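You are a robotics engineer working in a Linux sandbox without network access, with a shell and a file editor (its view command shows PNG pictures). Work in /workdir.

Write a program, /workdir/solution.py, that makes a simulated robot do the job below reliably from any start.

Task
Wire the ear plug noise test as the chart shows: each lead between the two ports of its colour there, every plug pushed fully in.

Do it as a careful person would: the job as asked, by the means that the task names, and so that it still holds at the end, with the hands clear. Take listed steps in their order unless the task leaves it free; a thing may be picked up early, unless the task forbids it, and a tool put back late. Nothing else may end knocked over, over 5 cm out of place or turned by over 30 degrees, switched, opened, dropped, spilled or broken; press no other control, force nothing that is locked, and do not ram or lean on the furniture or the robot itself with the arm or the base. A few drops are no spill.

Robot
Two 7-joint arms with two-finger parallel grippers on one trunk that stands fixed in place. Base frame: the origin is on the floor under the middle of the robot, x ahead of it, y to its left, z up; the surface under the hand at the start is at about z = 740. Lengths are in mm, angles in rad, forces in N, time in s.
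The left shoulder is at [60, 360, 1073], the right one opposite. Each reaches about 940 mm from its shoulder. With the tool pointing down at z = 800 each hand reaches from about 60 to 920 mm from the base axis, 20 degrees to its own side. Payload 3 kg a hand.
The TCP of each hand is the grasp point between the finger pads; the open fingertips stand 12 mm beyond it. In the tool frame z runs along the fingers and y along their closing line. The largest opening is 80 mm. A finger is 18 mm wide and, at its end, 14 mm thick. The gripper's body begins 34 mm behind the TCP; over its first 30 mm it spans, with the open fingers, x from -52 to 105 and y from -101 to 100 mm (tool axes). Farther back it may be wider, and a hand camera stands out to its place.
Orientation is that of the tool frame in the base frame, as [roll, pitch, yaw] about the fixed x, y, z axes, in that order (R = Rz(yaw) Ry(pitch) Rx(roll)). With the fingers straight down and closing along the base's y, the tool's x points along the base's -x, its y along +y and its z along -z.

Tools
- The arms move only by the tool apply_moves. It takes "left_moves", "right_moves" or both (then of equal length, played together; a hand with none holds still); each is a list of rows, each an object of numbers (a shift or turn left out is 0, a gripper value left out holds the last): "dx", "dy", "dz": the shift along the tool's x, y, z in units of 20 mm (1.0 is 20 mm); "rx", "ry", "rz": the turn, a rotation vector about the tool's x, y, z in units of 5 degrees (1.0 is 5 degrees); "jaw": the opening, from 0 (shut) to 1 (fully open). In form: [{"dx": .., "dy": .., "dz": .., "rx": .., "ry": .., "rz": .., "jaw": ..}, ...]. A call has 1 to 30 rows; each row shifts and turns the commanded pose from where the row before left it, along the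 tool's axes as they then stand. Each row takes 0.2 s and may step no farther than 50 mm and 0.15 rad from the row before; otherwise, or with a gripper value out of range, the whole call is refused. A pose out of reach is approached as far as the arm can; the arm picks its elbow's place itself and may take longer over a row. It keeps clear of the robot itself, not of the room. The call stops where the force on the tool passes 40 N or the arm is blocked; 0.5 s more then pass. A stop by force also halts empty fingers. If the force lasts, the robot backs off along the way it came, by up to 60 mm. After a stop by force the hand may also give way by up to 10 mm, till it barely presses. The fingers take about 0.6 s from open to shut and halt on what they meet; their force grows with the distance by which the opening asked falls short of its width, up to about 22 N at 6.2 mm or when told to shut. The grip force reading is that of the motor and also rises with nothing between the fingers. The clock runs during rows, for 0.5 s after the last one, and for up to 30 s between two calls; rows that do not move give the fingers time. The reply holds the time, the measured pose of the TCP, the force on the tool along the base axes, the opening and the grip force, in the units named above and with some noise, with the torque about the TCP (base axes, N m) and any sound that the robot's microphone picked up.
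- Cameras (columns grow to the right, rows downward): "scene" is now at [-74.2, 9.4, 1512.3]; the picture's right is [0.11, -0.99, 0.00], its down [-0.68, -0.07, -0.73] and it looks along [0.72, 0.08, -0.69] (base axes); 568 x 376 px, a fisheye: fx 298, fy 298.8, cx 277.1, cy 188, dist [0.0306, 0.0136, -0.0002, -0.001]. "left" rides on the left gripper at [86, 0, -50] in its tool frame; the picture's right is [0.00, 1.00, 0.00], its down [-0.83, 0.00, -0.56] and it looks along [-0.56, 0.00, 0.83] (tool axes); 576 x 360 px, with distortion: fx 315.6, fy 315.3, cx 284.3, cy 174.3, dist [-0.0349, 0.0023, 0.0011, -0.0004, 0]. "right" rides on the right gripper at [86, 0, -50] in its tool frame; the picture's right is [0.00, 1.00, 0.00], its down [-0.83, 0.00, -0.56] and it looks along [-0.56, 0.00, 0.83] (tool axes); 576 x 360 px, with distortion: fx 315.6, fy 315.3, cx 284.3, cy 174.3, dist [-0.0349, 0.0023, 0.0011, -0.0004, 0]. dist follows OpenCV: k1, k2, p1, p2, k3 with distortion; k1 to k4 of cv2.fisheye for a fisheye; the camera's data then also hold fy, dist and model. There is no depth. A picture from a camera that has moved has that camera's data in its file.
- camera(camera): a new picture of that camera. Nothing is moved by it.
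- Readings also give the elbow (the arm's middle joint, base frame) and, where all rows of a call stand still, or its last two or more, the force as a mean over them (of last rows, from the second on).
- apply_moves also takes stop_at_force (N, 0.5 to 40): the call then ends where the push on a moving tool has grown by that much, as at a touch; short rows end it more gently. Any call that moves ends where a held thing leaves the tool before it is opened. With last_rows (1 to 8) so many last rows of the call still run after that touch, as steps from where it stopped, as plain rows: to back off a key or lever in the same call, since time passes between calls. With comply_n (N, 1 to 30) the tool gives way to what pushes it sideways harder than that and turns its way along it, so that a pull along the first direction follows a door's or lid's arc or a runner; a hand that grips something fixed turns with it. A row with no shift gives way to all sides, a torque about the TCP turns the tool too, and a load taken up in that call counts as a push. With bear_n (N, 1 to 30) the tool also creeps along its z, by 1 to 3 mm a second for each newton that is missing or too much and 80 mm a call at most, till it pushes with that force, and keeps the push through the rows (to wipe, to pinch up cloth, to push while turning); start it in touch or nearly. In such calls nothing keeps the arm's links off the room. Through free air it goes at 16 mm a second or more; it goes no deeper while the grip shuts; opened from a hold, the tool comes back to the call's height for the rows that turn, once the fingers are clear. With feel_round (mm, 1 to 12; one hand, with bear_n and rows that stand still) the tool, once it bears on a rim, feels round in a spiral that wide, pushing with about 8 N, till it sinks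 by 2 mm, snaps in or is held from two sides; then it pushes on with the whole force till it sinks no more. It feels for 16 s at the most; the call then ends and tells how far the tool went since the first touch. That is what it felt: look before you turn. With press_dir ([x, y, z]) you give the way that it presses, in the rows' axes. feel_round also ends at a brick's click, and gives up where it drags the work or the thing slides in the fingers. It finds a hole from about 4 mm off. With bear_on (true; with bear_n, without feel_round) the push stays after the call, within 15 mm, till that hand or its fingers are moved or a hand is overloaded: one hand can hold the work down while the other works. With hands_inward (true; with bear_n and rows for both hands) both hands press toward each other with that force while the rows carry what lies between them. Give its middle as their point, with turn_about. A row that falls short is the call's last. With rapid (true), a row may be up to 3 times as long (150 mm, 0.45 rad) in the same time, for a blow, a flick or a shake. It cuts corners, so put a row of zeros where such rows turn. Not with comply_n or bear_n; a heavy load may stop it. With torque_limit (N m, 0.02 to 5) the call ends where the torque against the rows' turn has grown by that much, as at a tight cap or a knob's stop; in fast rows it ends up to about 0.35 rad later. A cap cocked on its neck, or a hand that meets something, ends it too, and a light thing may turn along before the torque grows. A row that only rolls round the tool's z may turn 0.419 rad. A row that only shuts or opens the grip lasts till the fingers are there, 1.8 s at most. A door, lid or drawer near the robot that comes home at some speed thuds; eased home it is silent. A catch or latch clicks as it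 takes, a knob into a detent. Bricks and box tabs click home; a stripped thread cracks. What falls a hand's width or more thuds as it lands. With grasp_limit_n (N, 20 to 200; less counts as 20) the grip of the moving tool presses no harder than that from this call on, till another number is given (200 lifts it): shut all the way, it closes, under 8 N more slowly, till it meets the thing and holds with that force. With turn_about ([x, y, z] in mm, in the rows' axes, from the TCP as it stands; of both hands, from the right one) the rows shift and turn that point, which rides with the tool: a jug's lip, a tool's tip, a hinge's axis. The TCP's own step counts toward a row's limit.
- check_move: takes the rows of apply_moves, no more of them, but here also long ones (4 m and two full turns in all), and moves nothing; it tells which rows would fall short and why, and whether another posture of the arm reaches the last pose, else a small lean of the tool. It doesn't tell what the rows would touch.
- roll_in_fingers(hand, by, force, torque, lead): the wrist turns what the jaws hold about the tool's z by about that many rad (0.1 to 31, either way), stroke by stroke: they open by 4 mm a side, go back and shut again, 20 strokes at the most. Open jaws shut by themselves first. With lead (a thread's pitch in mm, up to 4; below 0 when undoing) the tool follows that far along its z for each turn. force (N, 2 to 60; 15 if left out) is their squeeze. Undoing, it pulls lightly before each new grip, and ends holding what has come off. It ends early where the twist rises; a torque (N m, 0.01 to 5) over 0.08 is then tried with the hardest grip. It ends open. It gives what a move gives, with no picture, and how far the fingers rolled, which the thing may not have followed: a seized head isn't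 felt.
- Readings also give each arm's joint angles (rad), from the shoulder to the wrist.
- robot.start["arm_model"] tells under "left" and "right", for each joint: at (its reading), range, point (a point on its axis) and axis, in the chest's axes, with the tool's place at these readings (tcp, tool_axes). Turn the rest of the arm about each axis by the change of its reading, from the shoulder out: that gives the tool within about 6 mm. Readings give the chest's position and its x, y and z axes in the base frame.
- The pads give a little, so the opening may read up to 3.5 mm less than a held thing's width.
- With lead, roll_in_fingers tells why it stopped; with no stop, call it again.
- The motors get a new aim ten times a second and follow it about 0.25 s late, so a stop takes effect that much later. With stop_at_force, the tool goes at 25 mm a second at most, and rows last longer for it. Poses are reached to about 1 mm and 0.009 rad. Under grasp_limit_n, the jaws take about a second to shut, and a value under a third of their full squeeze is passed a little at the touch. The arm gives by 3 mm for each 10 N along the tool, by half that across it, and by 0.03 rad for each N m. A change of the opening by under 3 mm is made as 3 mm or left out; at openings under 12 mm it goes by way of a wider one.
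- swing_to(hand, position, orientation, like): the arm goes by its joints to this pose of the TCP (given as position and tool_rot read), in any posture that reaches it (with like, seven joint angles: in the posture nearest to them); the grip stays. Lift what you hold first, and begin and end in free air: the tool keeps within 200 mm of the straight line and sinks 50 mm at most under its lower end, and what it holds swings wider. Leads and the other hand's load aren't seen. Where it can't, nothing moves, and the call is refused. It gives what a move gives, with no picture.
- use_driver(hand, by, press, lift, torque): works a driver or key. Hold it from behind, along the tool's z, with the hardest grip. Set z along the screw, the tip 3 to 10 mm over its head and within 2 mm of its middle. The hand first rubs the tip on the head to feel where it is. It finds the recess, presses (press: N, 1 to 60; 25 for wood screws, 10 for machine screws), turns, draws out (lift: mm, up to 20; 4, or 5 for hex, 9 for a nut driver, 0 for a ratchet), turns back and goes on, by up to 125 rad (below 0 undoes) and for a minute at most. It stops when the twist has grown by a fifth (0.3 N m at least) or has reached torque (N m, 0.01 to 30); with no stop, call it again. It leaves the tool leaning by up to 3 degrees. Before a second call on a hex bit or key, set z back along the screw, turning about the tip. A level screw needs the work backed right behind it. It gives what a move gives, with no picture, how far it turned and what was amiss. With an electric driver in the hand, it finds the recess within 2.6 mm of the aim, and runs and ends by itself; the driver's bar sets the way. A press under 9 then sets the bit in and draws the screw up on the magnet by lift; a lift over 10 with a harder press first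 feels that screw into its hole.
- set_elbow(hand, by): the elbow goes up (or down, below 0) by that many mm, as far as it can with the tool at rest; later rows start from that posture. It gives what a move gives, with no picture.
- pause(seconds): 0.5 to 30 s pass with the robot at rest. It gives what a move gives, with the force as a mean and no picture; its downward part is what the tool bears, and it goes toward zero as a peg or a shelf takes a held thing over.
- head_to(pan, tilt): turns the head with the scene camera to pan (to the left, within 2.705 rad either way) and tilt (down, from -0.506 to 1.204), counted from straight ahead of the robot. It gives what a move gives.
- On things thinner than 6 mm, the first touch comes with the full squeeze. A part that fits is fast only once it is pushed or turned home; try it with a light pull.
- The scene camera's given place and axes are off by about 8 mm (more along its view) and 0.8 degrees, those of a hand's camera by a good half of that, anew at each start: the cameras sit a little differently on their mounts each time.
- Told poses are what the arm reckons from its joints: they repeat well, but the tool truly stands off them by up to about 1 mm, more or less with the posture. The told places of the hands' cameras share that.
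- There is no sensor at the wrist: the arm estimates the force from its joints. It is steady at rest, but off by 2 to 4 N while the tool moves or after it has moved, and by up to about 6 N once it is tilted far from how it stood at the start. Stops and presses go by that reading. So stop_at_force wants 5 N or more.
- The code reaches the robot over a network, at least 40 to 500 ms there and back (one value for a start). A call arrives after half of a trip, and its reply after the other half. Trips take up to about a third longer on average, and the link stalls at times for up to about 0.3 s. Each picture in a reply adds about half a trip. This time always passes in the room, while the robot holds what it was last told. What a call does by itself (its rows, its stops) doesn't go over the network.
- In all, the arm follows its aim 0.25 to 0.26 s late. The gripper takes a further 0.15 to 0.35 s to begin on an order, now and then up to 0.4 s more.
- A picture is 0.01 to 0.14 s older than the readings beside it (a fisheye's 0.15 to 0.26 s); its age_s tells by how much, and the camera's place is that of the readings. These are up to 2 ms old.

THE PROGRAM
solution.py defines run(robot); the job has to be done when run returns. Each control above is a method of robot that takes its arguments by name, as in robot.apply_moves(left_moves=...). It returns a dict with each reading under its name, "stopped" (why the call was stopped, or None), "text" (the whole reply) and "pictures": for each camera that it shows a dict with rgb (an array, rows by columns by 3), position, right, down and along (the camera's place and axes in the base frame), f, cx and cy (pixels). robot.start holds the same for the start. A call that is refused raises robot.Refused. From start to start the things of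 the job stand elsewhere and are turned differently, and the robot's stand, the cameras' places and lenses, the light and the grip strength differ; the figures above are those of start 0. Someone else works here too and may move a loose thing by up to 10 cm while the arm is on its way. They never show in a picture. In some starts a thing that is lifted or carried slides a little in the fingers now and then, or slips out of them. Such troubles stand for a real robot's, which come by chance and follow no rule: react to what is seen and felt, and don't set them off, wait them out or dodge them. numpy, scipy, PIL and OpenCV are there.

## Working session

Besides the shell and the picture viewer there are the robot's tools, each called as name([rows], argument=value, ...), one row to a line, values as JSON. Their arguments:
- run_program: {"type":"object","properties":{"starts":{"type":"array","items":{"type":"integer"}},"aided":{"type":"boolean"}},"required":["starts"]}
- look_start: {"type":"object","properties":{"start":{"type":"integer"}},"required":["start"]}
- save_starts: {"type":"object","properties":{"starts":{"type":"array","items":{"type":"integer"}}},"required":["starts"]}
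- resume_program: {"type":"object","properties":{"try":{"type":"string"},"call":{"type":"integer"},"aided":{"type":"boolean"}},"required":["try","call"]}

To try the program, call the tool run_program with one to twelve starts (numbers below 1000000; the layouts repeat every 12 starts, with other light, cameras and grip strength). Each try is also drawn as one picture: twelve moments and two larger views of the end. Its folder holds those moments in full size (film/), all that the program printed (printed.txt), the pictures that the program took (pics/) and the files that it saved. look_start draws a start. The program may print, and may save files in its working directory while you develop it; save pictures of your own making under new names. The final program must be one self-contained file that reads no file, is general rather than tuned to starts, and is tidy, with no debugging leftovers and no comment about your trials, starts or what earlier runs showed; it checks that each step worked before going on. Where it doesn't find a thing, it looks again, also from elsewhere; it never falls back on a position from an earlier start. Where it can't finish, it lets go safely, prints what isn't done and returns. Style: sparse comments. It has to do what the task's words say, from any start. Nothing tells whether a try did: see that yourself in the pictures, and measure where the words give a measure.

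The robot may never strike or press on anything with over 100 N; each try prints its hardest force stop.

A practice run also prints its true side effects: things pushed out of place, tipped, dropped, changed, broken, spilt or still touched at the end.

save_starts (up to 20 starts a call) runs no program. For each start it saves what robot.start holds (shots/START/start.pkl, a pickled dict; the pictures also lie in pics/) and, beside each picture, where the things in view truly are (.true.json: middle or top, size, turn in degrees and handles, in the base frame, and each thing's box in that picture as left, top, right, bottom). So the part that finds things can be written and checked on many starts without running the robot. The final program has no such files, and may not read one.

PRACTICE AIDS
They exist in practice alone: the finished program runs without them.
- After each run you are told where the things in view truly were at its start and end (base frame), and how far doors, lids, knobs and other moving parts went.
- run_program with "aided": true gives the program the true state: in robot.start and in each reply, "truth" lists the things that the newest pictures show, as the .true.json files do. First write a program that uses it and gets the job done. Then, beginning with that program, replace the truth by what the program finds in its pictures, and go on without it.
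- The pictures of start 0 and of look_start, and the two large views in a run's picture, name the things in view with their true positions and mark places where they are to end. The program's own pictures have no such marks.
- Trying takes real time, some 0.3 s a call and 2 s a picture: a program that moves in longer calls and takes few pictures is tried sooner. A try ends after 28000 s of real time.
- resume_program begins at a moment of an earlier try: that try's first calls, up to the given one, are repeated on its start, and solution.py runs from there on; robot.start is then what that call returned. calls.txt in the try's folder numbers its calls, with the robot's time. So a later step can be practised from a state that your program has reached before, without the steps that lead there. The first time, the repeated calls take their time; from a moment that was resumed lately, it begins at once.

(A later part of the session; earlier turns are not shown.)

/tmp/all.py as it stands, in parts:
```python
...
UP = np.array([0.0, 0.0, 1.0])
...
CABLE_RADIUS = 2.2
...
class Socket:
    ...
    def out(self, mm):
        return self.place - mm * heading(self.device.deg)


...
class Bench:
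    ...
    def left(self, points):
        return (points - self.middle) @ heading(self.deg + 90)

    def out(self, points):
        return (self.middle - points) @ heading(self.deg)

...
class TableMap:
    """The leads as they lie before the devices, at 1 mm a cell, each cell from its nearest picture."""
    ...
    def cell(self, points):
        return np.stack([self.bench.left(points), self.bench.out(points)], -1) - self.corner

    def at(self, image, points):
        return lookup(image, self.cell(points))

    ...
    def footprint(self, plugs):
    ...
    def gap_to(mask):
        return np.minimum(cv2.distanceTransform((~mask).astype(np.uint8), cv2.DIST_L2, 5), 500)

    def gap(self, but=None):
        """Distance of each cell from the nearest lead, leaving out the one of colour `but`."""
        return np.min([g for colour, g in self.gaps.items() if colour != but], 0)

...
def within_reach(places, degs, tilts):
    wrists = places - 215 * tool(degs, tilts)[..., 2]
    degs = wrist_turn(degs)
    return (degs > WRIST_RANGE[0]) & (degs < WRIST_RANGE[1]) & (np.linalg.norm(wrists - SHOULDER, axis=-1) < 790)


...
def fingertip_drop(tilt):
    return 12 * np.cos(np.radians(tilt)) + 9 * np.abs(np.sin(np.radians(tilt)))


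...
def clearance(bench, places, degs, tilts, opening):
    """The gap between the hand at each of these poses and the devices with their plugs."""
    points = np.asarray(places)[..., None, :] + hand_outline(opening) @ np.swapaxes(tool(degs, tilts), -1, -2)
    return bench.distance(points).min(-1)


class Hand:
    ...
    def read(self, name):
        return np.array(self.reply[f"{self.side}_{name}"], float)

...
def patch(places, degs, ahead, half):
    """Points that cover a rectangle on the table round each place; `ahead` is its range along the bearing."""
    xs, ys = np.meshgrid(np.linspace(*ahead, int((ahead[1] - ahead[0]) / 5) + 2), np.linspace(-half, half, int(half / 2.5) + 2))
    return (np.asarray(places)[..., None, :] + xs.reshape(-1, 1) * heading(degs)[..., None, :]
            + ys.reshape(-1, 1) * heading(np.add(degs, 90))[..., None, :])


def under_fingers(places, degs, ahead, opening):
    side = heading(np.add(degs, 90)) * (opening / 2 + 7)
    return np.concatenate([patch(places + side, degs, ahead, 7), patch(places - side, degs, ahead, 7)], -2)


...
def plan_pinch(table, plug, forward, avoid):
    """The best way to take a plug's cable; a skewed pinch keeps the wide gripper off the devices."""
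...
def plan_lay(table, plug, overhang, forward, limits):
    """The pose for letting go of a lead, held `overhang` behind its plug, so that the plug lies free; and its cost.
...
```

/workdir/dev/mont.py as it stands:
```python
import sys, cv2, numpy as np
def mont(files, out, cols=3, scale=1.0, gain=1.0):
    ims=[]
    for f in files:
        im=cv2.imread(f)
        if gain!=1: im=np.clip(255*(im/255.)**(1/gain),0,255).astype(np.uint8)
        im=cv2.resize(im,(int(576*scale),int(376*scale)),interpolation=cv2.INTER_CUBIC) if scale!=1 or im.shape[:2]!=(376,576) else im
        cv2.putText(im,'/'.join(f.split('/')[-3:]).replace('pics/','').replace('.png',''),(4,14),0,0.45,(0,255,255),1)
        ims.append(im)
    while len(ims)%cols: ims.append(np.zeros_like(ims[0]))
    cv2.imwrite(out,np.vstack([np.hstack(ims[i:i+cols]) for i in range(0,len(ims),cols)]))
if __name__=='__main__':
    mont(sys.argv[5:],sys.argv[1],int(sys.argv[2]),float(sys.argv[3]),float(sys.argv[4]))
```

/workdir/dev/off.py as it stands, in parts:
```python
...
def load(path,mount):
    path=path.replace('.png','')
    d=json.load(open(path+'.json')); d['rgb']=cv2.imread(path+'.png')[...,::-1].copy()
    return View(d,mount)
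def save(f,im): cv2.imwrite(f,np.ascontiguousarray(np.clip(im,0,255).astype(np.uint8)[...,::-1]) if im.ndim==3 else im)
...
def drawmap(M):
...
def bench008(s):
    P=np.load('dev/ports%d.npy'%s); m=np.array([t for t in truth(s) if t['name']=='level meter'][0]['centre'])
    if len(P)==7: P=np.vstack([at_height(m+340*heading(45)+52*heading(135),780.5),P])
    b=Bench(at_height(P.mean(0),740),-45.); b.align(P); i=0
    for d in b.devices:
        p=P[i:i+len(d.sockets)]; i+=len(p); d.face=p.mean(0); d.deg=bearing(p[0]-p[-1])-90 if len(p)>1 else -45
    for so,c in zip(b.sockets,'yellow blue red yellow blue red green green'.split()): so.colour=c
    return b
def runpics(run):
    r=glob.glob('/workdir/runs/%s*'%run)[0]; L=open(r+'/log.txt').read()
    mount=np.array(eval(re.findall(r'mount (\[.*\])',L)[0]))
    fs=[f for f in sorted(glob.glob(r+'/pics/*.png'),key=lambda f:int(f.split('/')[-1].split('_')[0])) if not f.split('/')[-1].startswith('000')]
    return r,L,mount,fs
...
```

```bash
cd /workdir && cat src/i_job.py; cat dev/build.py; cat dev/off.py
```

```text
ROUNDS = 40


class Job:
    def __init__(self, robot):
        self.robot, self.hand = robot, Hand(robot, "left")
        self.mount = np.zeros(6)
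        self.bench = self.table = self.limits = None
        self.failures, self.pinched = Counter(), []
        self.begun, self.moved = None, False

    def picture(self, camera="left"):
        pic = self.robot.camera(camera=camera)["pictures"][camera]
        self.shots = getattr(self, 'shots', 0) + 1; log('  picture', self.shots, camera, quiet=True)  #DBG
        return View(pic, self.mount if camera == "left" else np.zeros(6))

    def clear_way(self, *poses):
        shares = np.linspace(0, 1, 12)
        for a, b in zip(poses, poses[1:]):
            degs = wrist_turn(a.deg) + shares * (wrist_turn(b.deg) - wrist_turn(a.deg))
            places = a.place + np.outer(shares, b.place - a.place)
            if clearance(self.bench, places, degs, a.tilt + shares * (b.tilt - a.tilt), 80).min() < 25:
                return False
        return True

    def travel(self, goal, opening=None):
        """Takes the empty hand to a pose, over the devices if the straight way isn't clear."""
        here, way = self.hand.pose, []
        if here.place[2] < TABLE + 100:
            here = shifted(here, UP * (TABLE + 100 - here.place[2]))
            self.hand.go(here)
        if not self.clear_way(here, goal):
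            way = [p._replace(place=at_height(p.place, max(p.place[2], TABLE + 200))) for p in (here, goal)]
        self.hand.go(*way, goal, opening=opening)

    def look(self, pose, opening=None):
        self.travel(pose, opening)
        return self.picture()

    def find_leads(self):
        Hand(self.robot, "right").go(Pose(np.array([220.0, -380.0, TABLE + 440]), 0.0, 0.0))
        self.hand.go(Pose(np.array([400.0, 380.0, TABLE + 410]), 0.0, 0.0))
        for pan, tilt in ((0.2, 0.8), (0.0, 0.9), (0.5, 0.8), (-0.4, 0.8)):
            self.robot.head_to(pan=pan, tilt=tilt)
            self.robot.pause(seconds=0.5)
            layout = rough_layout(self.picture("scene"))
            if layout:
                self.bench = Bench(layout[0] + 100 * heading(layout[1]), layout[1])
                return
        raise Setback("the leads were not found")

    def overview(self, out=165, shift=0):
        lefts = np.array([-220, 0, 220]) + shift
        views = []
        for left in lefts[::-1] if self.bench.left(self.hand.place) > 0 else lefts:
            pose = Pose(self.bench.point(left, out, TABLE + 280), self.bench.deg, -12.0)
            if not (self.hand.place[2] > TABLE + 250 and self.hand.swing(pose)):
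                self.travel(pose)
            views.append(self.picture())
        return views

    def rings(self, view, least):
        found = find_rings(view, self.bench.middle, self.bench.deg, 440, 130, TABLE + SOCKET_HEIGHT)
        return [(view, pixel) for pixel, likeness, score in found if likeness > 0.85 and score > least]

    def find_row(self):
        """Lays the row's line through the sockets seen from above; gives the pictures."""
        for out in (165, 215, 115):
            views = self.overview(out)
            places = [v.on_plane(pixel, UP * (TABLE + SOCKET_HEIGHT), UP)[0] for view in views for v, pixel in self.rings(view, 0.5)]
            if len(places) >= 4:
                self.bench.middle = self.bench.point(0, np.median(self.bench.out(np.array(places))), TABLE)
                return views
        raise Setback("the devices were not found")

    def find_sockets(self, views=(), calibrate=False):
        """Places each device that has a free socket; the same sightings tell how the camera sits."""
        bench, free = self.bench, [s for s in self.bench.sockets if not s.filled]
        close, sightings = [], []
        for swing, back, z in ((20, 125, 125), (-12, 150, 150), (5, 110, 110)):
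            for i, left in enumerate(np.linspace(285, -285, 6) * np.sign(bench.left(self.hand.place))):
                deg = bench.deg + swing * (-1) ** i
                close.append(self.look(Pose(bench.point(left, 0, TABLE + z) - back * heading(deg), deg, 25.0), 80))
                sightings += self.rings(close[-1], 0.72)
            extra = [s for view in views for s in self.rings(view, 0.72)]
            for _ in range(2):
                groups = sorted(gather(sightings + extra), key=lambda g: -len(g[0]))[:len(free)]
                groups.sort(key=lambda g: -bench.left(g[1]))
                places = adjust(groups, self.mount if calibrate and len(groups) > 5 else None) if groups else []
            log('sockets', [len(g[0]) for g in groups], 'mount', self.mount.round(5).tolist())  #DBG
            if len(places) == len(free) and self.place_devices(dict(zip(free, places)), close):
                return
        raise Setback("not all sockets were found")

    def place_devices(self, places, views):
        poses = {}
        for device in {s.device for s in places}:
            sockets = [s for s in device.sockets if s in places]
            found, offsets = np.array([places[s] for s in sockets]), np.array([s.offset for s in sockets], float)
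            if len(sockets) > 1:
                deg = bearing(found[0] - found[-1]) - 90
            else:
                deg = face_bearing(views, found[0], 90, self.bench.deg)
            faces = found - np.outer(offsets, heading(deg + 90))
            if np.abs(faces - faces.mean(0)).max() > 2.5 or abs(faces[0, 2] - TABLE - SOCKET_HEIGHT) > 3:
                return False
            poses[device] = faces.mean(0), deg
        for device, pose in poses.items():
            device.face, device.deg = pose
            log(' ', device.name, device.face, '%.1f' % device.deg)  #DBG
        return True

    def find_colours(self):
        for left, z, tilt in ((-20, 270, 52.0), (60, 290, 48.0), (-90, 290, 48.0), (0, 330, 42.0)):
            colours = read_chart(self.look(Pose(self.bench.point(left, 130, TABLE + z), self.bench.deg, tilt), 80), self.bench)
            if colours:
                for socket, colour in zip(self.bench.sockets, colours):
                    socket.colour = colour
                return
        raise Setback("the chart could not be read")

    def prepare(self):
        self.find_leads()
        self.find_sockets(self.find_row(), calibrate=True)
        self.bench.align(np.array([s.place for s in self.bench.sockets]))
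        self.find_colours()

    def survey(self, **where):
        bench, views = self.bench, self.overview(**where)
        self.inspect(views)
        self.table = TableMap(views, bench)
        if self.limits is None and self.table.plugs:
            known = np.vstack([self.table.lead(p.colour) for p in self.table.plugs] + [s.place for s in bench.sockets])
            spots = np.column_stack([bench.left(known), bench.out(known)])
            self.limits = spots.min(0) - 15, spots.max(0) + 10

    def inspect(self, views):
        """Checks that the plugs that were put in are still there, and how deep."""
        for socket in [s for s in self.bench.sockets if s.filled]:
            fits = [fit_seated(v, socket) for v in views if v.shows(socket.out(BODY), 15)]
            proud, score = max(fits, key=lambda f: f[1], default=(0, 0))
            log('  inspect', socket.name, proud, '%.2f' % score)  #DBG
            for side in (-40, 40):
                if score < 0.45 or proud > 0.5:
                    above = socket.out(70) + side * heading(socket.device.deg + 90) + 150 * UP
                    proud, score = fit_seated(self.look(Pose(above, socket.device.deg, 0.0)), socket)
                    log('  inspect closer', socket.name, proud, '%.2f' % score)  #DBG
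            socket.filled = score > 0.3
            socket.home = socket.home and socket.filled and proud < 1.5
            socket.proud = max(proud, 0.0)

    def socket_for(self, plug):
        free = [s for s in self.bench.pair(plug.colour) if not s.filled]
        mates = [p for p in self.table.plugs if p.colour == plug.colour and p is not plug]
        if len(free) == 2 and mates:
            return free[int(self.bench.left(plug.middle) < self.bench.left(mates[0].middle))]
        return min(free, key=lambda s: np.linalg.norm(s.place - plug.middle))

    def plan(self, plug):
        """A grip on the plug, failing that a pinch of its cable, or None."""
        pose = plan_grip(self.table, plug)
        if pose is not None and self.hand.can_reach(pose):
            return pose
        return plan_fetch(self.table, plug, self.pinched, self.limits)

    def choose(self):
        """The plug to go on with: one lead at a time, the uppermost and innermost first."""
        table, options = self.table, []
        loose = {p.colour for p in table.plugs}
        for plug in table.plugs:
            step = self.plan(plug)
            if step is not None:
                cost = (self.bench.out(table.lead(plug.colour)).mean() / 20 - 12 * (plug.colour == self.begun)
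                        + 6 * sum(table.lies_on(top, plug.colour) for top in loose - {plug.colour})
                        + self.failures[self.socket_for(plug)] + (1 + step.cost / 3 if isinstance(step, Pinch) else 0))
                options.append((cost, plug, step))
        log('options', [(p.colour, round(float(self.bench.left(p.middle))), round(float(self.bench.out(p.middle))), round(p.deg)) + tuple((round(float(c), 1), type(s).__name__) for c, q, s in options if q is p) for p in table.plugs])  #DBG
        return min(options, key=lambda o: o[0])[1:] if options else None

    def look_closer(self, plug, step):
        """Looks down on the plug and on where the fingers are to go; gives the plug as it lies now."""
        pose = step.pose if isinstance(step, Pinch) else step
        spot = (plug.middle + 2 * pose.place) / 3
        for height in range(110, 260, 15):
            above = Pose(at_height(spot + (80 - 0.55 * height) * heading(pose.deg), TABLE + height), pose.deg, 10.0)
            if clearance(self.bench, *above, 80) > 25:
                break
        self.table = TableMap(self.table.views + [self.look(above, 80)], self.bench)
        near = [p for p in self.table.plugs if p.colour == plug.colour and np.linalg.norm(p.middle - plug.middle) < 12]
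        dump(self, 'close')  #DBG
        if not near:
            raise Setback(f"the {plug.colour} plug is not where it was")
        return near[0]

    def reach_down(self, pose, opening):
        """Sets the open fingertips on the table."""
        hand = self.hand
        height = next((h for h in range(45, 200, 15) if clearance(self.bench, pose.place + h * UP, *pose[1:], 80) > 25), 200)
        self.travel(shifted(pose, max(height, 90) * UP), opening)
        hand.go(shifted(pose, height * UP))
        if not hand.feel((22 - height) * UP, 9, step=10):
            hand.settle(shifted(pose, 20 * UP))
            hand.feel(-22.5 * UP, 6, step=3, ease=7)
        log('  down: off', hand.place - pose.place)  #DBG
        if hand.place[2] > pose.place[2] + 2.6:
            raise Setback("the fingers met something above the table")

    def carry(self, way, colour, slack=CABLE_LENGTH - 65):
        """Follows poses with a lead in hand, cutting corners that its plugged end would not allow."""
        fixed, last, poses = anchor(self.bench, colour), self.hand.pose, []
        for pose in way:
            parts = int(np.linalg.norm(pose.place - last.place) / 25) + 1
            for f in np.arange(1, parts + 1) / parts:
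                place = last.place + f * (pose.place - last.place)
                if fixed is not None:
                    tether = max(slack, np.linalg.norm(self.hand.place - fixed))
                    flat = at_height(place - fixed, 0)
                    allowed = np.sqrt(max(tether**2 - (place[2] - fixed[2]) ** 2, 1))
                    place = place - flat * max(0, 1 - allowed / (np.linalg.norm(flat) + 1e-6))
                poses.append(Pose(place, wrist_turn(last.deg) + f * (wrist_turn(pose.deg) - wrist_turn(last.deg)),
                                  last.tilt + f * (pose.tilt - last.tilt)))
            last = pose
        self.hand.go(*poses, way[-1], step=26)

    def lane(self, start, goal, colour):
        """Poses from `start` to `goal` that keep off the faces and go round the leads already in place."""
        bench = self.bench
        ends = bench.left(start.place), bench.left(goal.place)
        passing = any(s.filled and s.colour != colour and min(ends) < bench.left(s.place) < max(ends) for s in bench.sockets)
        least = (180 if passing else 125) + max(bench.out(d.face) for d in bench.devices)
        return [start] + [p._replace(place=bench.point(bench.left(p.place), max(least, bench.out(p.place)), p.place[2]))
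                          for p in (start, goal)] + [goal]

    def fetch(self, plug, pinch):
        """Lifts a plug by its cable and lays it where it can be gripped."""
        hand, bench, lay = self.hand, self.bench, pinch.lay
        self.pinched.append(pinch.pose.place)
        d = lay.deg + 180 * (not pinch.forward); q = lay.place + (pinch.overhang + 25) * heading(d); log('  lay', plug.colour, 'at (%.0f, %.0f, %.0f)' % (bench.left(q), bench.out(q), wrap(d)))  #DBG
        log('  pinch', bench.left(pinch.pose.place).round(), bench.out(pinch.pose.place).round(), 'deg %.0f tilt %d open %.0f over %d fwd %s cost %.1f' % (pinch.pose[1:] + pinch[1:5]))  #DBG
        self.reach_down(pinch.pose, pinch.opening)
        if not 0.8 < hand.grip(0) < 5:
            raise Setback(f"the {plug.colour} cable was not caught")
        hanging = pinch.overhang + RELIEF + BODY + self.socket_for(plug).kind.pin
        height = 35 + hanging * min(0.45 + pinch.overhang / 250, 0.95)
        if anchor(bench, plug.colour) is not None:
            height = min(height, 0.6 * (CABLE_LENGTH - pinch.overhang - 65))
        ahead = heading(lay.deg + 180 * (not pinch.forward)) * (0.45 * pinch.overhang + 10)
        way = self.lane(shifted(hand.pose, height * UP), shifted(lay, ahead + height * UP), plug.colour)
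        self.carry(way, plug.colour, CABLE_LENGTH - pinch.overhang - 55)
        self.picture()  #DBG
        hand.go(shifted(lay, 0.25 * ahead + 22 * UP), step=12)
        hand.feel(lay.place - hand.pose.place, 8, step=5)
        hand.grip(16)

    def take(self, colour):
        kind = self.bench.pair(colour)[0].kind
        if not -3.6 < self.hand.grip(0) - 2 * kind.radius < 0.8:
            raise Setback(f"the {colour} plug is not in the fingers")

    def put_down(self, plug, pose):
        """Lays a held plug on the table, on a free spot if there is one."""
        lay, cost = plan_lay(self.table, plug, -TAIL, True, self.limits)
        if cost < 5:
            pose = Pose(at_height(lay.place, pose.place[2]), lay.deg, GRIP_TILT)
        back = shifted(self.hand.pose, -30 * heading(self.hand.pose.deg))
        self.carry([back] + self.lane(shifted(back, 30 * UP), shifted(pose, 70 * UP), plug.colour), plug.colour)
        self.hand.go(shifted(pose, 30 * UP))
        self.hand.feel(-25 * UP, 8, step=4)

    @staticmethod
    def holding_pose(socket, proud, shift=0.0):
        """The hand's pose with a plug in its usual grip that stands `proud` mm short of its seat."""
        drop = fingertip_drop(GRIP_TILT) - socket.kind.radius
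        return Pose(socket.out(GRIP_BACK + proud) + drop * UP + shift, socket.device.deg, GRIP_TILT)

    def aim_at(self, socket):
        """Looks at the socket past the held plug; gives the shift that makes up for how the plug sits in the fingers."""
        hand, deg, radius = self.hand, socket.device.deg, socket.kind.radius
        inward, left = heading(deg), heading(deg + 90)
        for side in (0, 16, -16):
            hand.go(self.holding_pose(socket, 80, 30 * UP + side * left))
            view = self.picture()
            usual = hand.place - (BODY - GRIP_BACK) * inward - (fingertip_drop(GRIP_TILT) - radius) * UP
            rear, score = fit_held(view, socket.colour, usual, deg, radius)
            slip = np.array([inward, left, UP]) @ (rear - usual)
            log('  held', slip, '%.2f' % score)  #DBG
            if score < 0.35 or abs(slip[0]) > 7 or abs(slip[2]) > 3.5:
                raise Setback(f"the {socket.colour} plug has slipped in the fingers")
            for pixel, likeness, score in find_rings(view, socket.place, deg, 14, 22, socket.place[2]):
                off = view.on_plane(pixel, socket.place, inward)[0] - socket.place
                log('  ring off left %.2f up %.2f like %.2f score %.2f' % (off @ left, off[2], likeness, score))  #DBG
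                if likeness > 0.75 and np.linalg.norm(off) < 4:
                    return off - slip[1] * left - (slip[2] - 0.4) * UP
        self.moved = True
        raise Setback(f"the {socket.name} socket is not where it was")

    def find_hole(self, socket, shift):
        """Feels for the hole with the pin, a little higher or lower each time, and ends in line with it."""
        hand, pin, inward = self.hand, socket.kind.pin, heading(socket.device.deg)
        hand.go(self.holding_pose(socket, pin + 14, shift), step=20)
        for lift in (0, 1.8, -1.8, 3.6, -3.6, 5.4):
            mouth = self.holding_pose(socket, pin, shift + lift * UP)
            hand.settle(shifted(mouth, -5 * inward))
            hand.feel(12 * inward, 6, step=1)
            depth = (hand.place - mouth.place) @ inward
            log('  poke', lift, 'depth %.1f side %.1f up %.1f' % (depth, (hand.place - mouth.place) @ heading(socket.device.deg + 90), (hand.place - mouth.place)[2]))  #DBG
            if depth > 3:
                if lift:
                    hand.feel(2 * inward - lift * UP, 12, step=1)
                return
            hand.go(shifted(mouth, -5 * inward))
        raise Setback(f"the {socket.colour} plug missed the {socket.name} socket")

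    def push_home(self, socket):
        """Pushes a plug that has entered its socket until it snaps in, then lets go of it."""
        hand, inward = self.hand, heading(socket.device.deg)
        seat = hand.place + ((self.holding_pose(socket, 0).place - hand.place) @ inward) * inward
        socket.filled = True
        for extra in (4, 6.5, 9, 11.5, 14):
            stray = hand.place - seat - ((hand.place - seat) @ inward) * inward
            blocked = hand.feel(((seat - hand.pose.place) @ inward + extra) * inward - stray, 26, step=2.5)
            log('  push', np.array([inward, heading(socket.device.deg + 90), UP]) @ (hand.place - seat), hand.reply.get('heard'), 'F', np.array([inward, heading(socket.device.deg + 90), UP]) @ hand.read('contact_force'))  #DBG
            socket.home = "snap" in str(hand.reply.get("heard"))
            if socket.home or blocked:
                break
        depth = (hand.place - seat) @ inward
        if socket.home:
            socket.device.face = socket.device.face + max(depth - 2, 0) * inward
        hand.aim = hand.place, hand.aim[1]
        hand.pose = hand.pose._replace(place=hand.place)
        hand.feel(-1.0 * inward, 26)
        hand.grip(grip_opening(socket.kind) + 4)
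        hand.go(shifted(hand.pose, 28 * UP - 18 * inward), shifted(hand.pose, 70 * UP - 45 * inward), step=15)
        self.picture()  #DBG
        if not socket.home:
            raise Setback(f"the {socket.colour} plug did not seat in the {socket.name} socket")

    def plug_in(self, plug, pose):
        hand, socket = self.hand, self.socket_for(plug)
        log('  grip', plug.colour, pose.place, '%.0f' % pose.deg, '->', socket.name)  #DBG
        self.reach_down(pose, grip_opening(socket.kind))
        self.take(plug.colour)
        self.picture()  #DBG
        try:
            lifted = shifted(hand.pose, 80 * UP - 10 * heading(plug.deg))
            self.carry(self.lane(lifted, self.holding_pose(socket, 80, 45 * UP), plug.colour), plug.colour)
            self.find_hole(socket, self.aim_at(socket))
        except Setback as e:
            log('  trouble with plug in hand:', e); self.picture()  #DBG
            if hand.opening > 1:
                self.put_down(plug, pose)
            raise
        self.push_home(socket)

    def press_in(self, socket):
        """Takes a fresh grip on a plug that is not fully in, and pushes it home."""
        pose, inward = self.holding_pose(socket, socket.proud + 1), heading(socket.device.deg)
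        self.travel(shifted(pose, 70 * UP - 45 * inward), grip_opening(socket.kind) + 4)
        self.hand.settle(shifted(pose, 28 * UP - 18 * inward))
        if self.hand.feel(18 * inward - 28 * UP, 8, step=3):
            raise Setback(f"the fingers met something at the {socket.name} socket")
        self.take(socket.colour)
        self.push_home(socket)

    def let_go(self):
        """Opens the fingers a little and lifts them off whatever they were at."""
        hand = self.hand
        if hand.opening < 15:
            hand.grip(hand.opening + 10)
        back = -heading(self.bench.deg) * np.clip(70 - self.bench.out(hand.place), 0, 6)
        hand.go(shifted(hand.pose, back + 25 * UP), step=15)

    def step(self):
        """Does the next thing that the pictures call for; tells whether there was any."""
        proud = [s for s in self.bench.sockets if s.filled and not s.home and self.failures[s] < 5]
        choice = None if proud else self.choose()
        if not proud and choice is None:
            return False
        socket = proud[0] if proud else self.socket_for(choice[0])
        try:
            if proud:
                self.press_in(socket)
                return True
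            plug = self.look_closer(*choice)
            step, self.begun = self.plan(plug), plug.colour
            if step is None:
                raise Setback(f"the fingers have no room at the {plug.colour} lead")
            (self.fetch if isinstance(step, Pinch) else self.plug_in)(plug, step)
        except Setback:
            self.failures[socket] += 1
            raise
        return True

    def work(self):
        self.prepare()
        elsewhere, idle = ({}, {"out": 215, "shift": 60}, {"out": 120, "shift": -60}), 0
        for _ in range(ROUNDS):
            try:
                if self.moved:
                    self.find_sockets()
                    self.moved = False
                self.survey(**elsewhere[idle])
                dump(self, 'survey')  #DBG
                if all(s.home for s in self.bench.sockets):
                    return
                idle = 0 if self.step() else idle + 1
                if idle == len(elsewhere):
                    return
            except Setback as trouble:
                print("Setback:", trouble)
                log('SETBACK', trouble); self.picture()  #DBG
                with suppress(Setback):
                    self.let_go()


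def run(robot):
    job = Job(robot)
    try:
        job.work()
    except Setback as trouble:
        print("Gave up:", trouble)
    missing = [s.name for s in job.bench.sockets if not s.home] if job.bench else ["any socket"]
    print("Not done: no plug is seated in " + ", ".join(missing) if missing else "All eight plugs are seated.")
def dump(job, tag):  #DBG
    M = job.table; im = np.zeros(M.points.shape, np.float32)  #DBG
    for i, v in enumerate(M.views): im[M.source == i] = v.sample(v.rgb, M.points[M.source == i])  #DBG
    im = np.ascontiguousarray(np.clip(im, 0, 255).astype(np.uint8)); I = lambda p: tuple(int(round(x)) for x in M.cell(p))  #DBG
    for p in M.plugs:  #DBG
        cv2.arrowedLine(im, I(p.middle), I(p.middle + 50 * heading(p.deg)), (255, 255, 255), 1)  #DBG
        for q in p.cable[::3]: cv2.circle(im, I(q), 1, (255, 255, 255), -1)  #DBG
    job.dumps = getattr(job, 'dumps', 0) + 1; name = 'map%02d_%s' % (job.dumps, tag); cv2.putText(im, name, (90, 30), 0, 0.7, (255, 0, 255), 2)  #DBG
    cv2.imwrite(name + '.jpg', im[:340, 80:1000, ::-1]); log('MAP', name, 'clock', job.hand.reply['clock'])  #DBG
import glob,sys
src=''.join(open(f).read() for f in sorted(glob.glob('/workdir/src/*.py')))
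if 'final' in sys.argv: src=''.join(l for l in src.splitlines(True) if '#DBG' not in l)
compile(src,'solution.py','exec')
open('/workdir/solution.py','w').write(src); print(len(src.splitlines()),'lines')
import sys,glob,json,re,importlib.util,pickle
import numpy as np, cv2
np.set_printoptions(precision=2,suppress=True,linewidth=200)
src=''.join(open(f).read() for f in sorted(glob.glob('/workdir/src/*.py')))
open('/tmp/all.py','w').write(src)
exec(compile(src,'/tmp/all.py','exec'))
def load(path,mount):
    path=path.replace('.png','')
    d=json.load(open(path+'.json')); d['rgb']=cv2.imread(path+'.png')[...,::-1].copy()
    return View(d,mount)
def save(f,im): cv2.imwrite(f,np.ascontiguousarray(np.clip(im,0,255).astype(np.uint8)[...,::-1]) if im.ndim==3 else im)
def truth(s):
    T={}
    for c in ['scene','left','right']:
        for t in json.load(open('/workdir/shots/%d/pics/000_%s.true.json'%(s%12,c)))['things']:
            if 'size' in t: T[(t['name'],tuple(t['centre']))]=t
    return list(T.values())
def tile(ims,cols):
    h=max(i.shape[0] for i in ims); w=max(i.shape[1] for i in ims)
    ims=[np.pad(i,((0,h-i.shape[0]),(0,w-i.shape[1]),(0,0))) for i in ims]
    while len(ims)%cols: ims.append(np.zeros_like(ims[0]))
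    return np.vstack([np.hstack(ims[i:i+cols]) for i in range(0,len(ims),cols)])
COL=dict(red=(255,0,0),yellow=(255,255,0),green=(0,255,0),blue=(0,120,255))
def drawmap(M):
    im=np.zeros(M.points.shape,np.float32)
    for i,v in enumerate(M.views): im[M.source==i]=v.sample(v.rgb,M.points[M.source==i])*.7
    for k in PIGMENTS: im[M.gaps[k]==0]=np.array(COL[k])*.75
    im=np.ascontiguousarray(im.astype(np.uint8))
    I=lambda p: tuple(int(round(x)) for x in M.cell(p))
    for p in M.plugs:
        cv2.arrowedLine(im,I(p.middle),I(p.middle+50*heading(p.deg)),(255,255,255),1)
        for q in p.cable[::2]: cv2.circle(im,I(q),1,(255,255,255),-1)
    return im
def bench008(s):
    P=np.load('dev/ports%d.npy'%s); m=np.array([t for t in truth(s) if t['name']=='level meter'][0]['centre'])
    if len(P)==7: P=np.vstack([at_height(m+340*heading(45)+52*heading(135),780.5),P])
    b=Bench(at_height(P.mean(0),740),-45.); b.align(P); i=0
    for d in b.devices:
        p=P[i:i+len(d.sockets)]; i+=len(p); d.face=p.mean(0); d.deg=bearing(p[0]-p[-1])-90 if len(p)>1 else -45
    for so,c in zip(b.sockets,'yellow blue red yellow blue red green green'.split()): so.colour=c
    return b
def runpics(run):
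    r=glob.glob('/workdir/runs/%s*'%run)[0]; L=open(r+'/log.txt').read()
    mount=np.array(eval(re.findall(r'mount (\[.*\])',L)[0]))
    fs=[f for f in sorted(glob.glob(r+'/pics/*.png'),key=lambda f:int(f.split('/')[-1].split('_')[0])) if not f.split('/')[-1].startswith('000')]
    return r,L,mount,fs
def state(run,n,filled=None):
    """bench and views of map number n"""
    r,L,mount,fs=runpics(run)
    st=pickle.load(open(glob.glob(r+'/map%02d*.pkl'%n)[0],'rb'))
    b=Bench(st['middle'],st['deg'])
    for d,(f,deg) in zip(b.devices,st['devices']): d.face,d.deg=f,deg
    for s,(c,f,h) in zip(b.sockets,st['sockets']): s.colour,s.filled,s.home=c,f,h
    return b,[load(fs[i-1],mount) for i in st['views']],st
```

```bash
cd /workdir && cat dev/t10.py; cat dev/sum.py; cat dev/pics.py; ls runs | tail -20; cat dev/t6.py
```

```text
exec(open('dev/off.py').read())
r,L,mount,fs=runpics('015_start5')
b=bench008(5)
for d,(f,deg) in zip(b.devices,(([848.9,284.6,780.3],-45.6),([740.1,190,780.1],-49.2),([599.5,43.7,780.3],-45),([454.6,-84.2,780.4],-40.1))): d.face=np.array(f); d.deg=deg
n=int(re.findall(r'picture (\d+)',L.split('MAP map12')[0])[-1])
V=[load(fs[i-1],mount) for i in range(n-3,n+1)]
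def prof(V,colour,lo,hi):
    res=[]
    for out in range(50,230,15):
        P=lattice(b.point(0,out,TABLE),heading(b.deg+90),np.arange(lo,hi,.5),UP,np.arange(0,60,1.))
        T=[np.where(v.shows(P),np.clip(tint(v.sample(v.chroma,P),colour),0,.8),np.nan) for v in V]
        S=np.nanmean(T,0)*(np.isfinite(T).sum(0)>=2); S=np.nan_to_num(S); i,j=np.unravel_index(S.argmax(),S.shape)
        res.append('%d:(%d z%d %.1f)'%(out,lo+j*.5,i,S.max()))
    print(colour,*res)
import warnings; warnings.simplefilter('ignore')
prof(V,'blue',80,200); prof(V,'blue',-80,30); prof(V,'red',-130,-40)
n=int(re.findall(r'picture (\d+)',L.split('MAP map79')[0])[-1]); print(n,len(fs))
V=[load(fs[i-1],mount) for i in range(n-2,n+1)]
prof(V,'green',-330,-215); prof(V,'green',-205,-100); prof(V,'yellow',180,300)
n=int(re.findall(r'picture (\d+)',L.split('MAP map12')[0])[-1])
V=[load(fs[i-1],mount) for i in range(n-3,n+1)]
for k in (1,4,5): b.sockets[k].filled=True
M=TableMap(V,b); p=[p for p in M.plugs if p.colour=='red'][0]; print(len(p.cable),plan_grip(M,p))
lim=(np.array([-315,-25]),np.array([300,225]))
for fw in (True,False):
    pi=plan_pinch(M,p,fw,[]); print(pi)
    if pi: print(plan_lay(M,p,pi.overhang,fw,lim))
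import sys,glob,re
for d in sys.argv[1:]:
    for r in sorted(glob.glob('/workdir/runs/%s*'%d)):
        print('==',r.split('/')[-1])
        for l in open(r+'/log.txt'):
            l=l.rstrip().replace('np.float64','')
            if l.startswith('   play') and ('40 N' in l or 'blocked' in l): print(l[:260])
            elif l.startswith('   swing refused'): print(l[:200])
            elif l.startswith(('   play','  picture','   swing','  inspect ','MAP','  down')) and 'closer' not in l: continue
            else: print(re.sub(r' +',' ',l).replace("'",'')[:330])
        print(open(r+'/printed.txt').read()[-700:])
import sys,glob,subprocess
# pics.py run cols scale gain n...
r=glob.glob('/workdir/runs/%s*'%sys.argv[1])[0]
fs=[f for f in sorted(glob.glob(r+'/pics/*.png'),key=lambda f:int(f.split('/')[-1].split('_')[0])) if not f.split('/')[-1].startswith('000')]
sel=[fs[int(a)-1] if a.isdigit() else glob.glob(r+'/map%02d*'%int(a[1:]))[0] for a in sys.argv[5:]]
subprocess.run(['python3','/workdir/dev/mont.py','/tmp/m.png']+sys.argv[2:5]+sel)
008_start0
008_start1
008_start10
008_start11
008_start2
008_start3
008_start4
008_start5
008_start6
008_start7
008_start8
008_start9
009_start3
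010_start4
011_start4
012_start4
013_start5
014_start5
015_start0
015_start5
exec(open('/workdir/dev/off.py').read())
import time
out=[]
for s in range(12):
    fs=sorted(glob.glob('runs/008_start%d/pics/*_left.png'%s))[1:]
    mount=np.load('dev/mount%d.npy'%s); b=bench008(s)
    M=TableMap([load(f,mount) for f in fs[:3]],b); im=drawmap(M)
    cells=np.argwhere(M.gap()==0)[:,::-1]+M.corner; lim=(cells.min(0),cells.max(0))
    I=lambda p: tuple(int(round(x)) for x in M.cell(p))
    line=''; t=time.time()
    for p in M.plugs:
        g=plan_grip(M,p)
        if g is not None: line+=' %s:grip'%p.colour[0]; cv2.circle(im,I(g.place),8,(255,255,255),2); continue
        pi=plan_pinch(M,p,[])
        if pi is None: line+=' %s:NONE'%p.colour[0]; continue
        line+=' %s:(%.1f L%d o%d t%d %s'%(p.colour[0],pi.cost,pi.overhang,pi.opening,pi.pose.tilt,'F' if pi.forward else 'B')
        cv2.line(im,I(pi.pose.place+heading(pi.pose.deg+90)*(pi.opening/2+14)),I(pi.pose.place-heading(pi.pose.deg+90)*(pi.opening/2+14)),(255,0,255),2)
        msg=[]; log=lambda *a,**k: msg.append(a[0])
        l=plan_lay(M,p,pi.overhang,pi.forward,lim)
        if l is None: line+='nolay)'; continue
        line+=' c'+msg[0].split('cost ')[1].split()[0]+')'
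        d=l.deg+(0 if pi.forward else 180)
        cv2.arrowedLine(im,I(l.place),I(l.place+heading(d)*(pi.overhang+40+b.pair(p.colour)[0].kind.pin)),COL[p.colour],2)
        cv2.circle(im,I(l.place+heading(d)*(pi.overhang+TAIL)),5,COL[p.colour],1)
    print(s,line,'%.1f'%(time.time()-t))
    out.append(cv2.resize(im[20:300,110:960],None,fx=.8,fy=.8,interpolation=cv2.INTER_AREA))
save('/tmp/m.png',tile(out,2))
```

```bash
cd /workdir && cat > dev/t11.py <<'E'
exec(open('dev/off.py').read())
r,L,mount,fs=runpics('015_start5')
b=bench008(5)
for d,(f,deg) in zip(b.devices,(([848.9,284.6,780.3],-45.6),([740.1,190,780.1],-49.2),([599.5,43.7,780.3],-45),([454.6,-84.2,780.4],-40.1))): d.face=np.array(f); d.deg=deg
n=int(re.findall(r'picture (\d+)',L.split('MAP map12')[0])[-1])
V=[load(fs[i-1],mount) for i in range(n-3,n+1)]
for k in (1,4,5): b.sockets[k].filled=True
M=TableMap(V,b); p=[p for p in M.plugs if p.colour=='red'][0]
print(np.c_[b.left(p.cable),b.out(p.cable)][::5].round().tolist())
M3=TableMap(V[:3],b)
save('/tmp/m.png',np.vstack([drawmap(M)[:330,100:950],drawmap(M3)[:330,100:950]]))
E
python3 dev/t11.py; grep -n "MAP map1[0-3]" runs/015_start5/log.txt
```

```text
[[161.0, 110.0], [142.0, 117.0], [123.0, 124.0], [106.0, 134.0], [89.0, 144.0], [70.0, 151.0], [50.0, 155.0], [31.0, 161.0], [13.0, 168.0], [-5.0, 178.0], [-23.0, 186.0], [-43.0, 187.0], [-63.0, 185.0], [-82.0, 180.0], [-97.0, 167.0]]
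273:MAP map10_close clock 285.9
334:MAP map11_survey clock 346.4
338:MAP map12_close clock 350.9
351:MAP map13_survey clock 359.9
```

View /tmp/m.png

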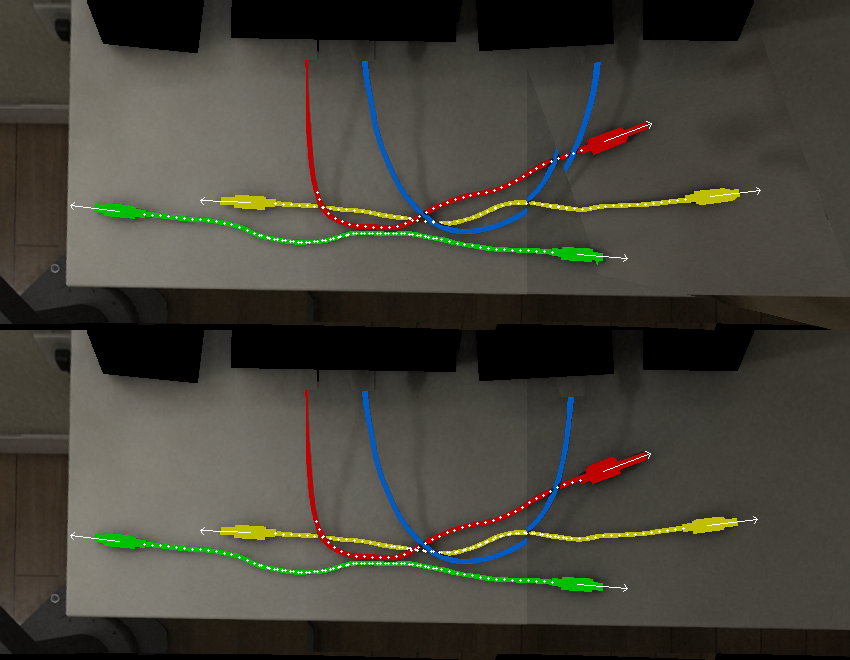

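```bash
cd /workdir && cat >> dev/t11.py <<'E'
plug=p; table=M
index = np.arange(3, min(len(plug.cable) - 2, 62))
toward = plug.cable[index - 2] - plug.cable[index + 2]
toward = np.degrees(np.arctan2(toward[:, 1], toward[:, 0]))
any_gap, other_gap = table.gap(), table.gap(plug.colour)
plug_gap = table.gap_to(table.footprint(table.plugs))
skew,tilt=0,8
opening = min(2 * (9 * np.sin(np.radians(abs(skew))) + 7.5) / np.cos(np.radians(skew)), 80)
places = plug.cable[index] + UP * (fingertip_drop(tilt) - CABLE_RADIUS)
degs = toward + skew
room = clearance(table.bench, places, degs, tilt, opening)
landing = table.at(any_gap, under_fingers(places, degs, (-8, 8), opening)).min(1)
between = patch(places, degs, (-9, 9), opening / 2 + 14)
free = np.minimum(table.at(other_gap, between), table.at(plug_gap, between)).min(1)
print(room[::3].round(), landing[::3], free[::3], within_reach(places,degs,tilt)[::3],sep='\n')
lim=(np.array([-315,-25]),np.array([300,225]))
for fw in (True,False):
    pi=plan_pinch(M,p,fw,[]); print(pi)
    if pi: print(plan_lay(M,p,pi.overhang,fw,lim))
E
python3 dev/t11.py; sed -n 334,352p runs/015_start5/log.txt | cut -c1-300
```

```text
[[161.0, 110.0], [142.0, 117.0], [123.0, 124.0], [106.0, 134.0], [89.0, 144.0], [70.0, 151.0], [50.0, 155.0], [31.0, 161.0], [13.0, 168.0], [-5.0, 178.0], [-23.0, 186.0], [-43.0, 187.0], [-63.0, 185.0], [-82.0, 180.0], [-97.0, 167.0]]
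[ 8. 12. 16. 23. 30. 34. 36. 39. 41. 33. 31. 39. 32. 38. 42. 44. 46. 48. 46. 43.]
[0. 0. 0. 0. 0. 0. 0. 0. 0. 0. 0. 0. 0. 0. 0. 0. 0. 0. 0. 0.]
[0. 0. 0. 0. 0. 0. 0. 0. 0. 0. 0. 0. 0. 0. 0. 0. 0. 0. 0. 0.]
[ True  True  True  True  True  True  True  True  True  True  True  True  True  True  True  True  True  True  True  True]
None
None
MAP map11_survey clock 346.4
options [('red', 183, 101, 24, (-4.1, 'Pose')), ('yellow', 287, 155, 37, (14.5, 'Pose')), ('yellow', -170, 162, -134, (14.5, 'Pose')), ('green', 157, 214, 49, (9.8, 'Pose')), ('green', -301, 170, -129, (9.8, 'Pose'))]
   play 10 {} [724.9 304.  850. ] F [0.4 0.7 1.4] op 80.0 q [ 0.4  0.6 -0.3  1.9  0.1  0.5  0.5]  
  picture 64 left
MAP map12_close clock 350.9
SETBACK the fingers have no room at the red lead
  picture 65 left
   play 2 {} [724.8 303.5 874.5] F [ 0.3 -1.3  1.1] op 80.0 q [ 0.4  0.6 -0.3  1.9  0.1  0.6  0.5]  
   play 10 {} [ 696.4  370.6 1019.7] F [ 0.2 -1.   0.6] op 80.0 q [ 0.1  0.4 -0.1  1.6 -0.1  1.3 -0.7]  
  picture 66 left
   swing [-0.4 -0.4  0.1] [ 0.   0.2 -0. ] q [ 0.3  0.   0.   2.2 -0.1  1.2 -0.4] 
  picture 67 left
   swing [-0.2  0.1  0.4] [ 0.   0.1 -0. ] q [ 0.7 -0.2  0.   2.4 -0.   1.2 -0.1] 
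  picture 68 left
  inspect test ears LEFT -2.0 0.69
  inspect level meter LEFT -2.5 0.60
  inspect level meter RIGHT -2.0 0.73
MAP map13_survey clock 359.9
options [('red', 183, 101, 24, (-3.2, 'Pose')), ('yellow', 288, 155, 36, (14.5, 'Pose')), ('yellow', -170, 162, -133, (14.5, 'Pose')), ('green', 157, 214, 49, (9.8, 'Pose')), ('green', -301, 171, -129, (9.8, 'Pose'))]
```

```bash
cd /workdir && cat >> dev/t11.py <<'E'
print(degs[::4]); print(table.cell(under_fingers(places, degs, (-8, 8), opening))[10][::6]+table.corner)
print(table.at(any_gap, under_fingers(places, degs, (-8, 8), opening))[10])
for k,g in table.gaps.items(): print(k,g.dtype,g.min(),g.max(),(g==0).sum(),np.isnan(g).sum())
E
python3 dev/t11.py | tail -32
```

```text
[[161.0, 110.0], [142.0, 117.0], [123.0, 124.0], [106.0, 134.0], [89.0, 144.0], [70.0, 151.0], [50.0, 155.0], [31.0, 161.0], [13.0, 168.0], [-5.0, 178.0], [-23.0, 186.0], [-43.0, 187.0], [-63.0, 185.0], [-82.0, 180.0], [-97.0, 167.0]]
[ 8. 12. 16. 23. 30. 34. 36. 39. 41. 33. 31. 39. 32. 38. 42. 44. 46. 48. 46. 43.]
[0. 0. 0. 0. 0. 0. 0. 0. 0. 0. 0. 0. 0. 0. 0. 0. 0. 0. 0. 0.]
[0. 0. 0. 0. 0. 0. 0. 0. 0. 0. 0. 0. 0. 0. 0. 0. 0. 0. 0. 0.]
[ True  True  True  True  True  True  True  True  True  True  True  True  True  True  True  True  True  True  True  True]
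None
None
[23.5 23.  16.5 12.  18.  25.  32.  29.5 23.5 19.5 13.5 20.5 37.  45.  50. ]
[[109.9 140.6]
 [115.7 142.5]
 [121.6 144.4]
 [127.4 146.4]
 [108.7 107.5]
 [ 99.8 123.7]
 [105.6 125.6]]
[ 5.3  5.6  5.5  4.2  1.6  4.9  3.4  1.9  0.4  0.   0.6  0.   0.   0.   1.5  0.1  0.9  2.4  4.1  5.7 19.2 18.8 19.  19.  19.2 14.6 14.2 14.4 14.4 14.7 10.1  9.6  9.8  9.8 10.1  5.6  5.   5.2  5.2
  5.5]
red float32 0.0 454.7582 2611 0
yellow float32 0.0 374.6151 2938 0
green float32 0.0 421.13855 3101 0
blue float32 0.0 500.0 2317 0
```

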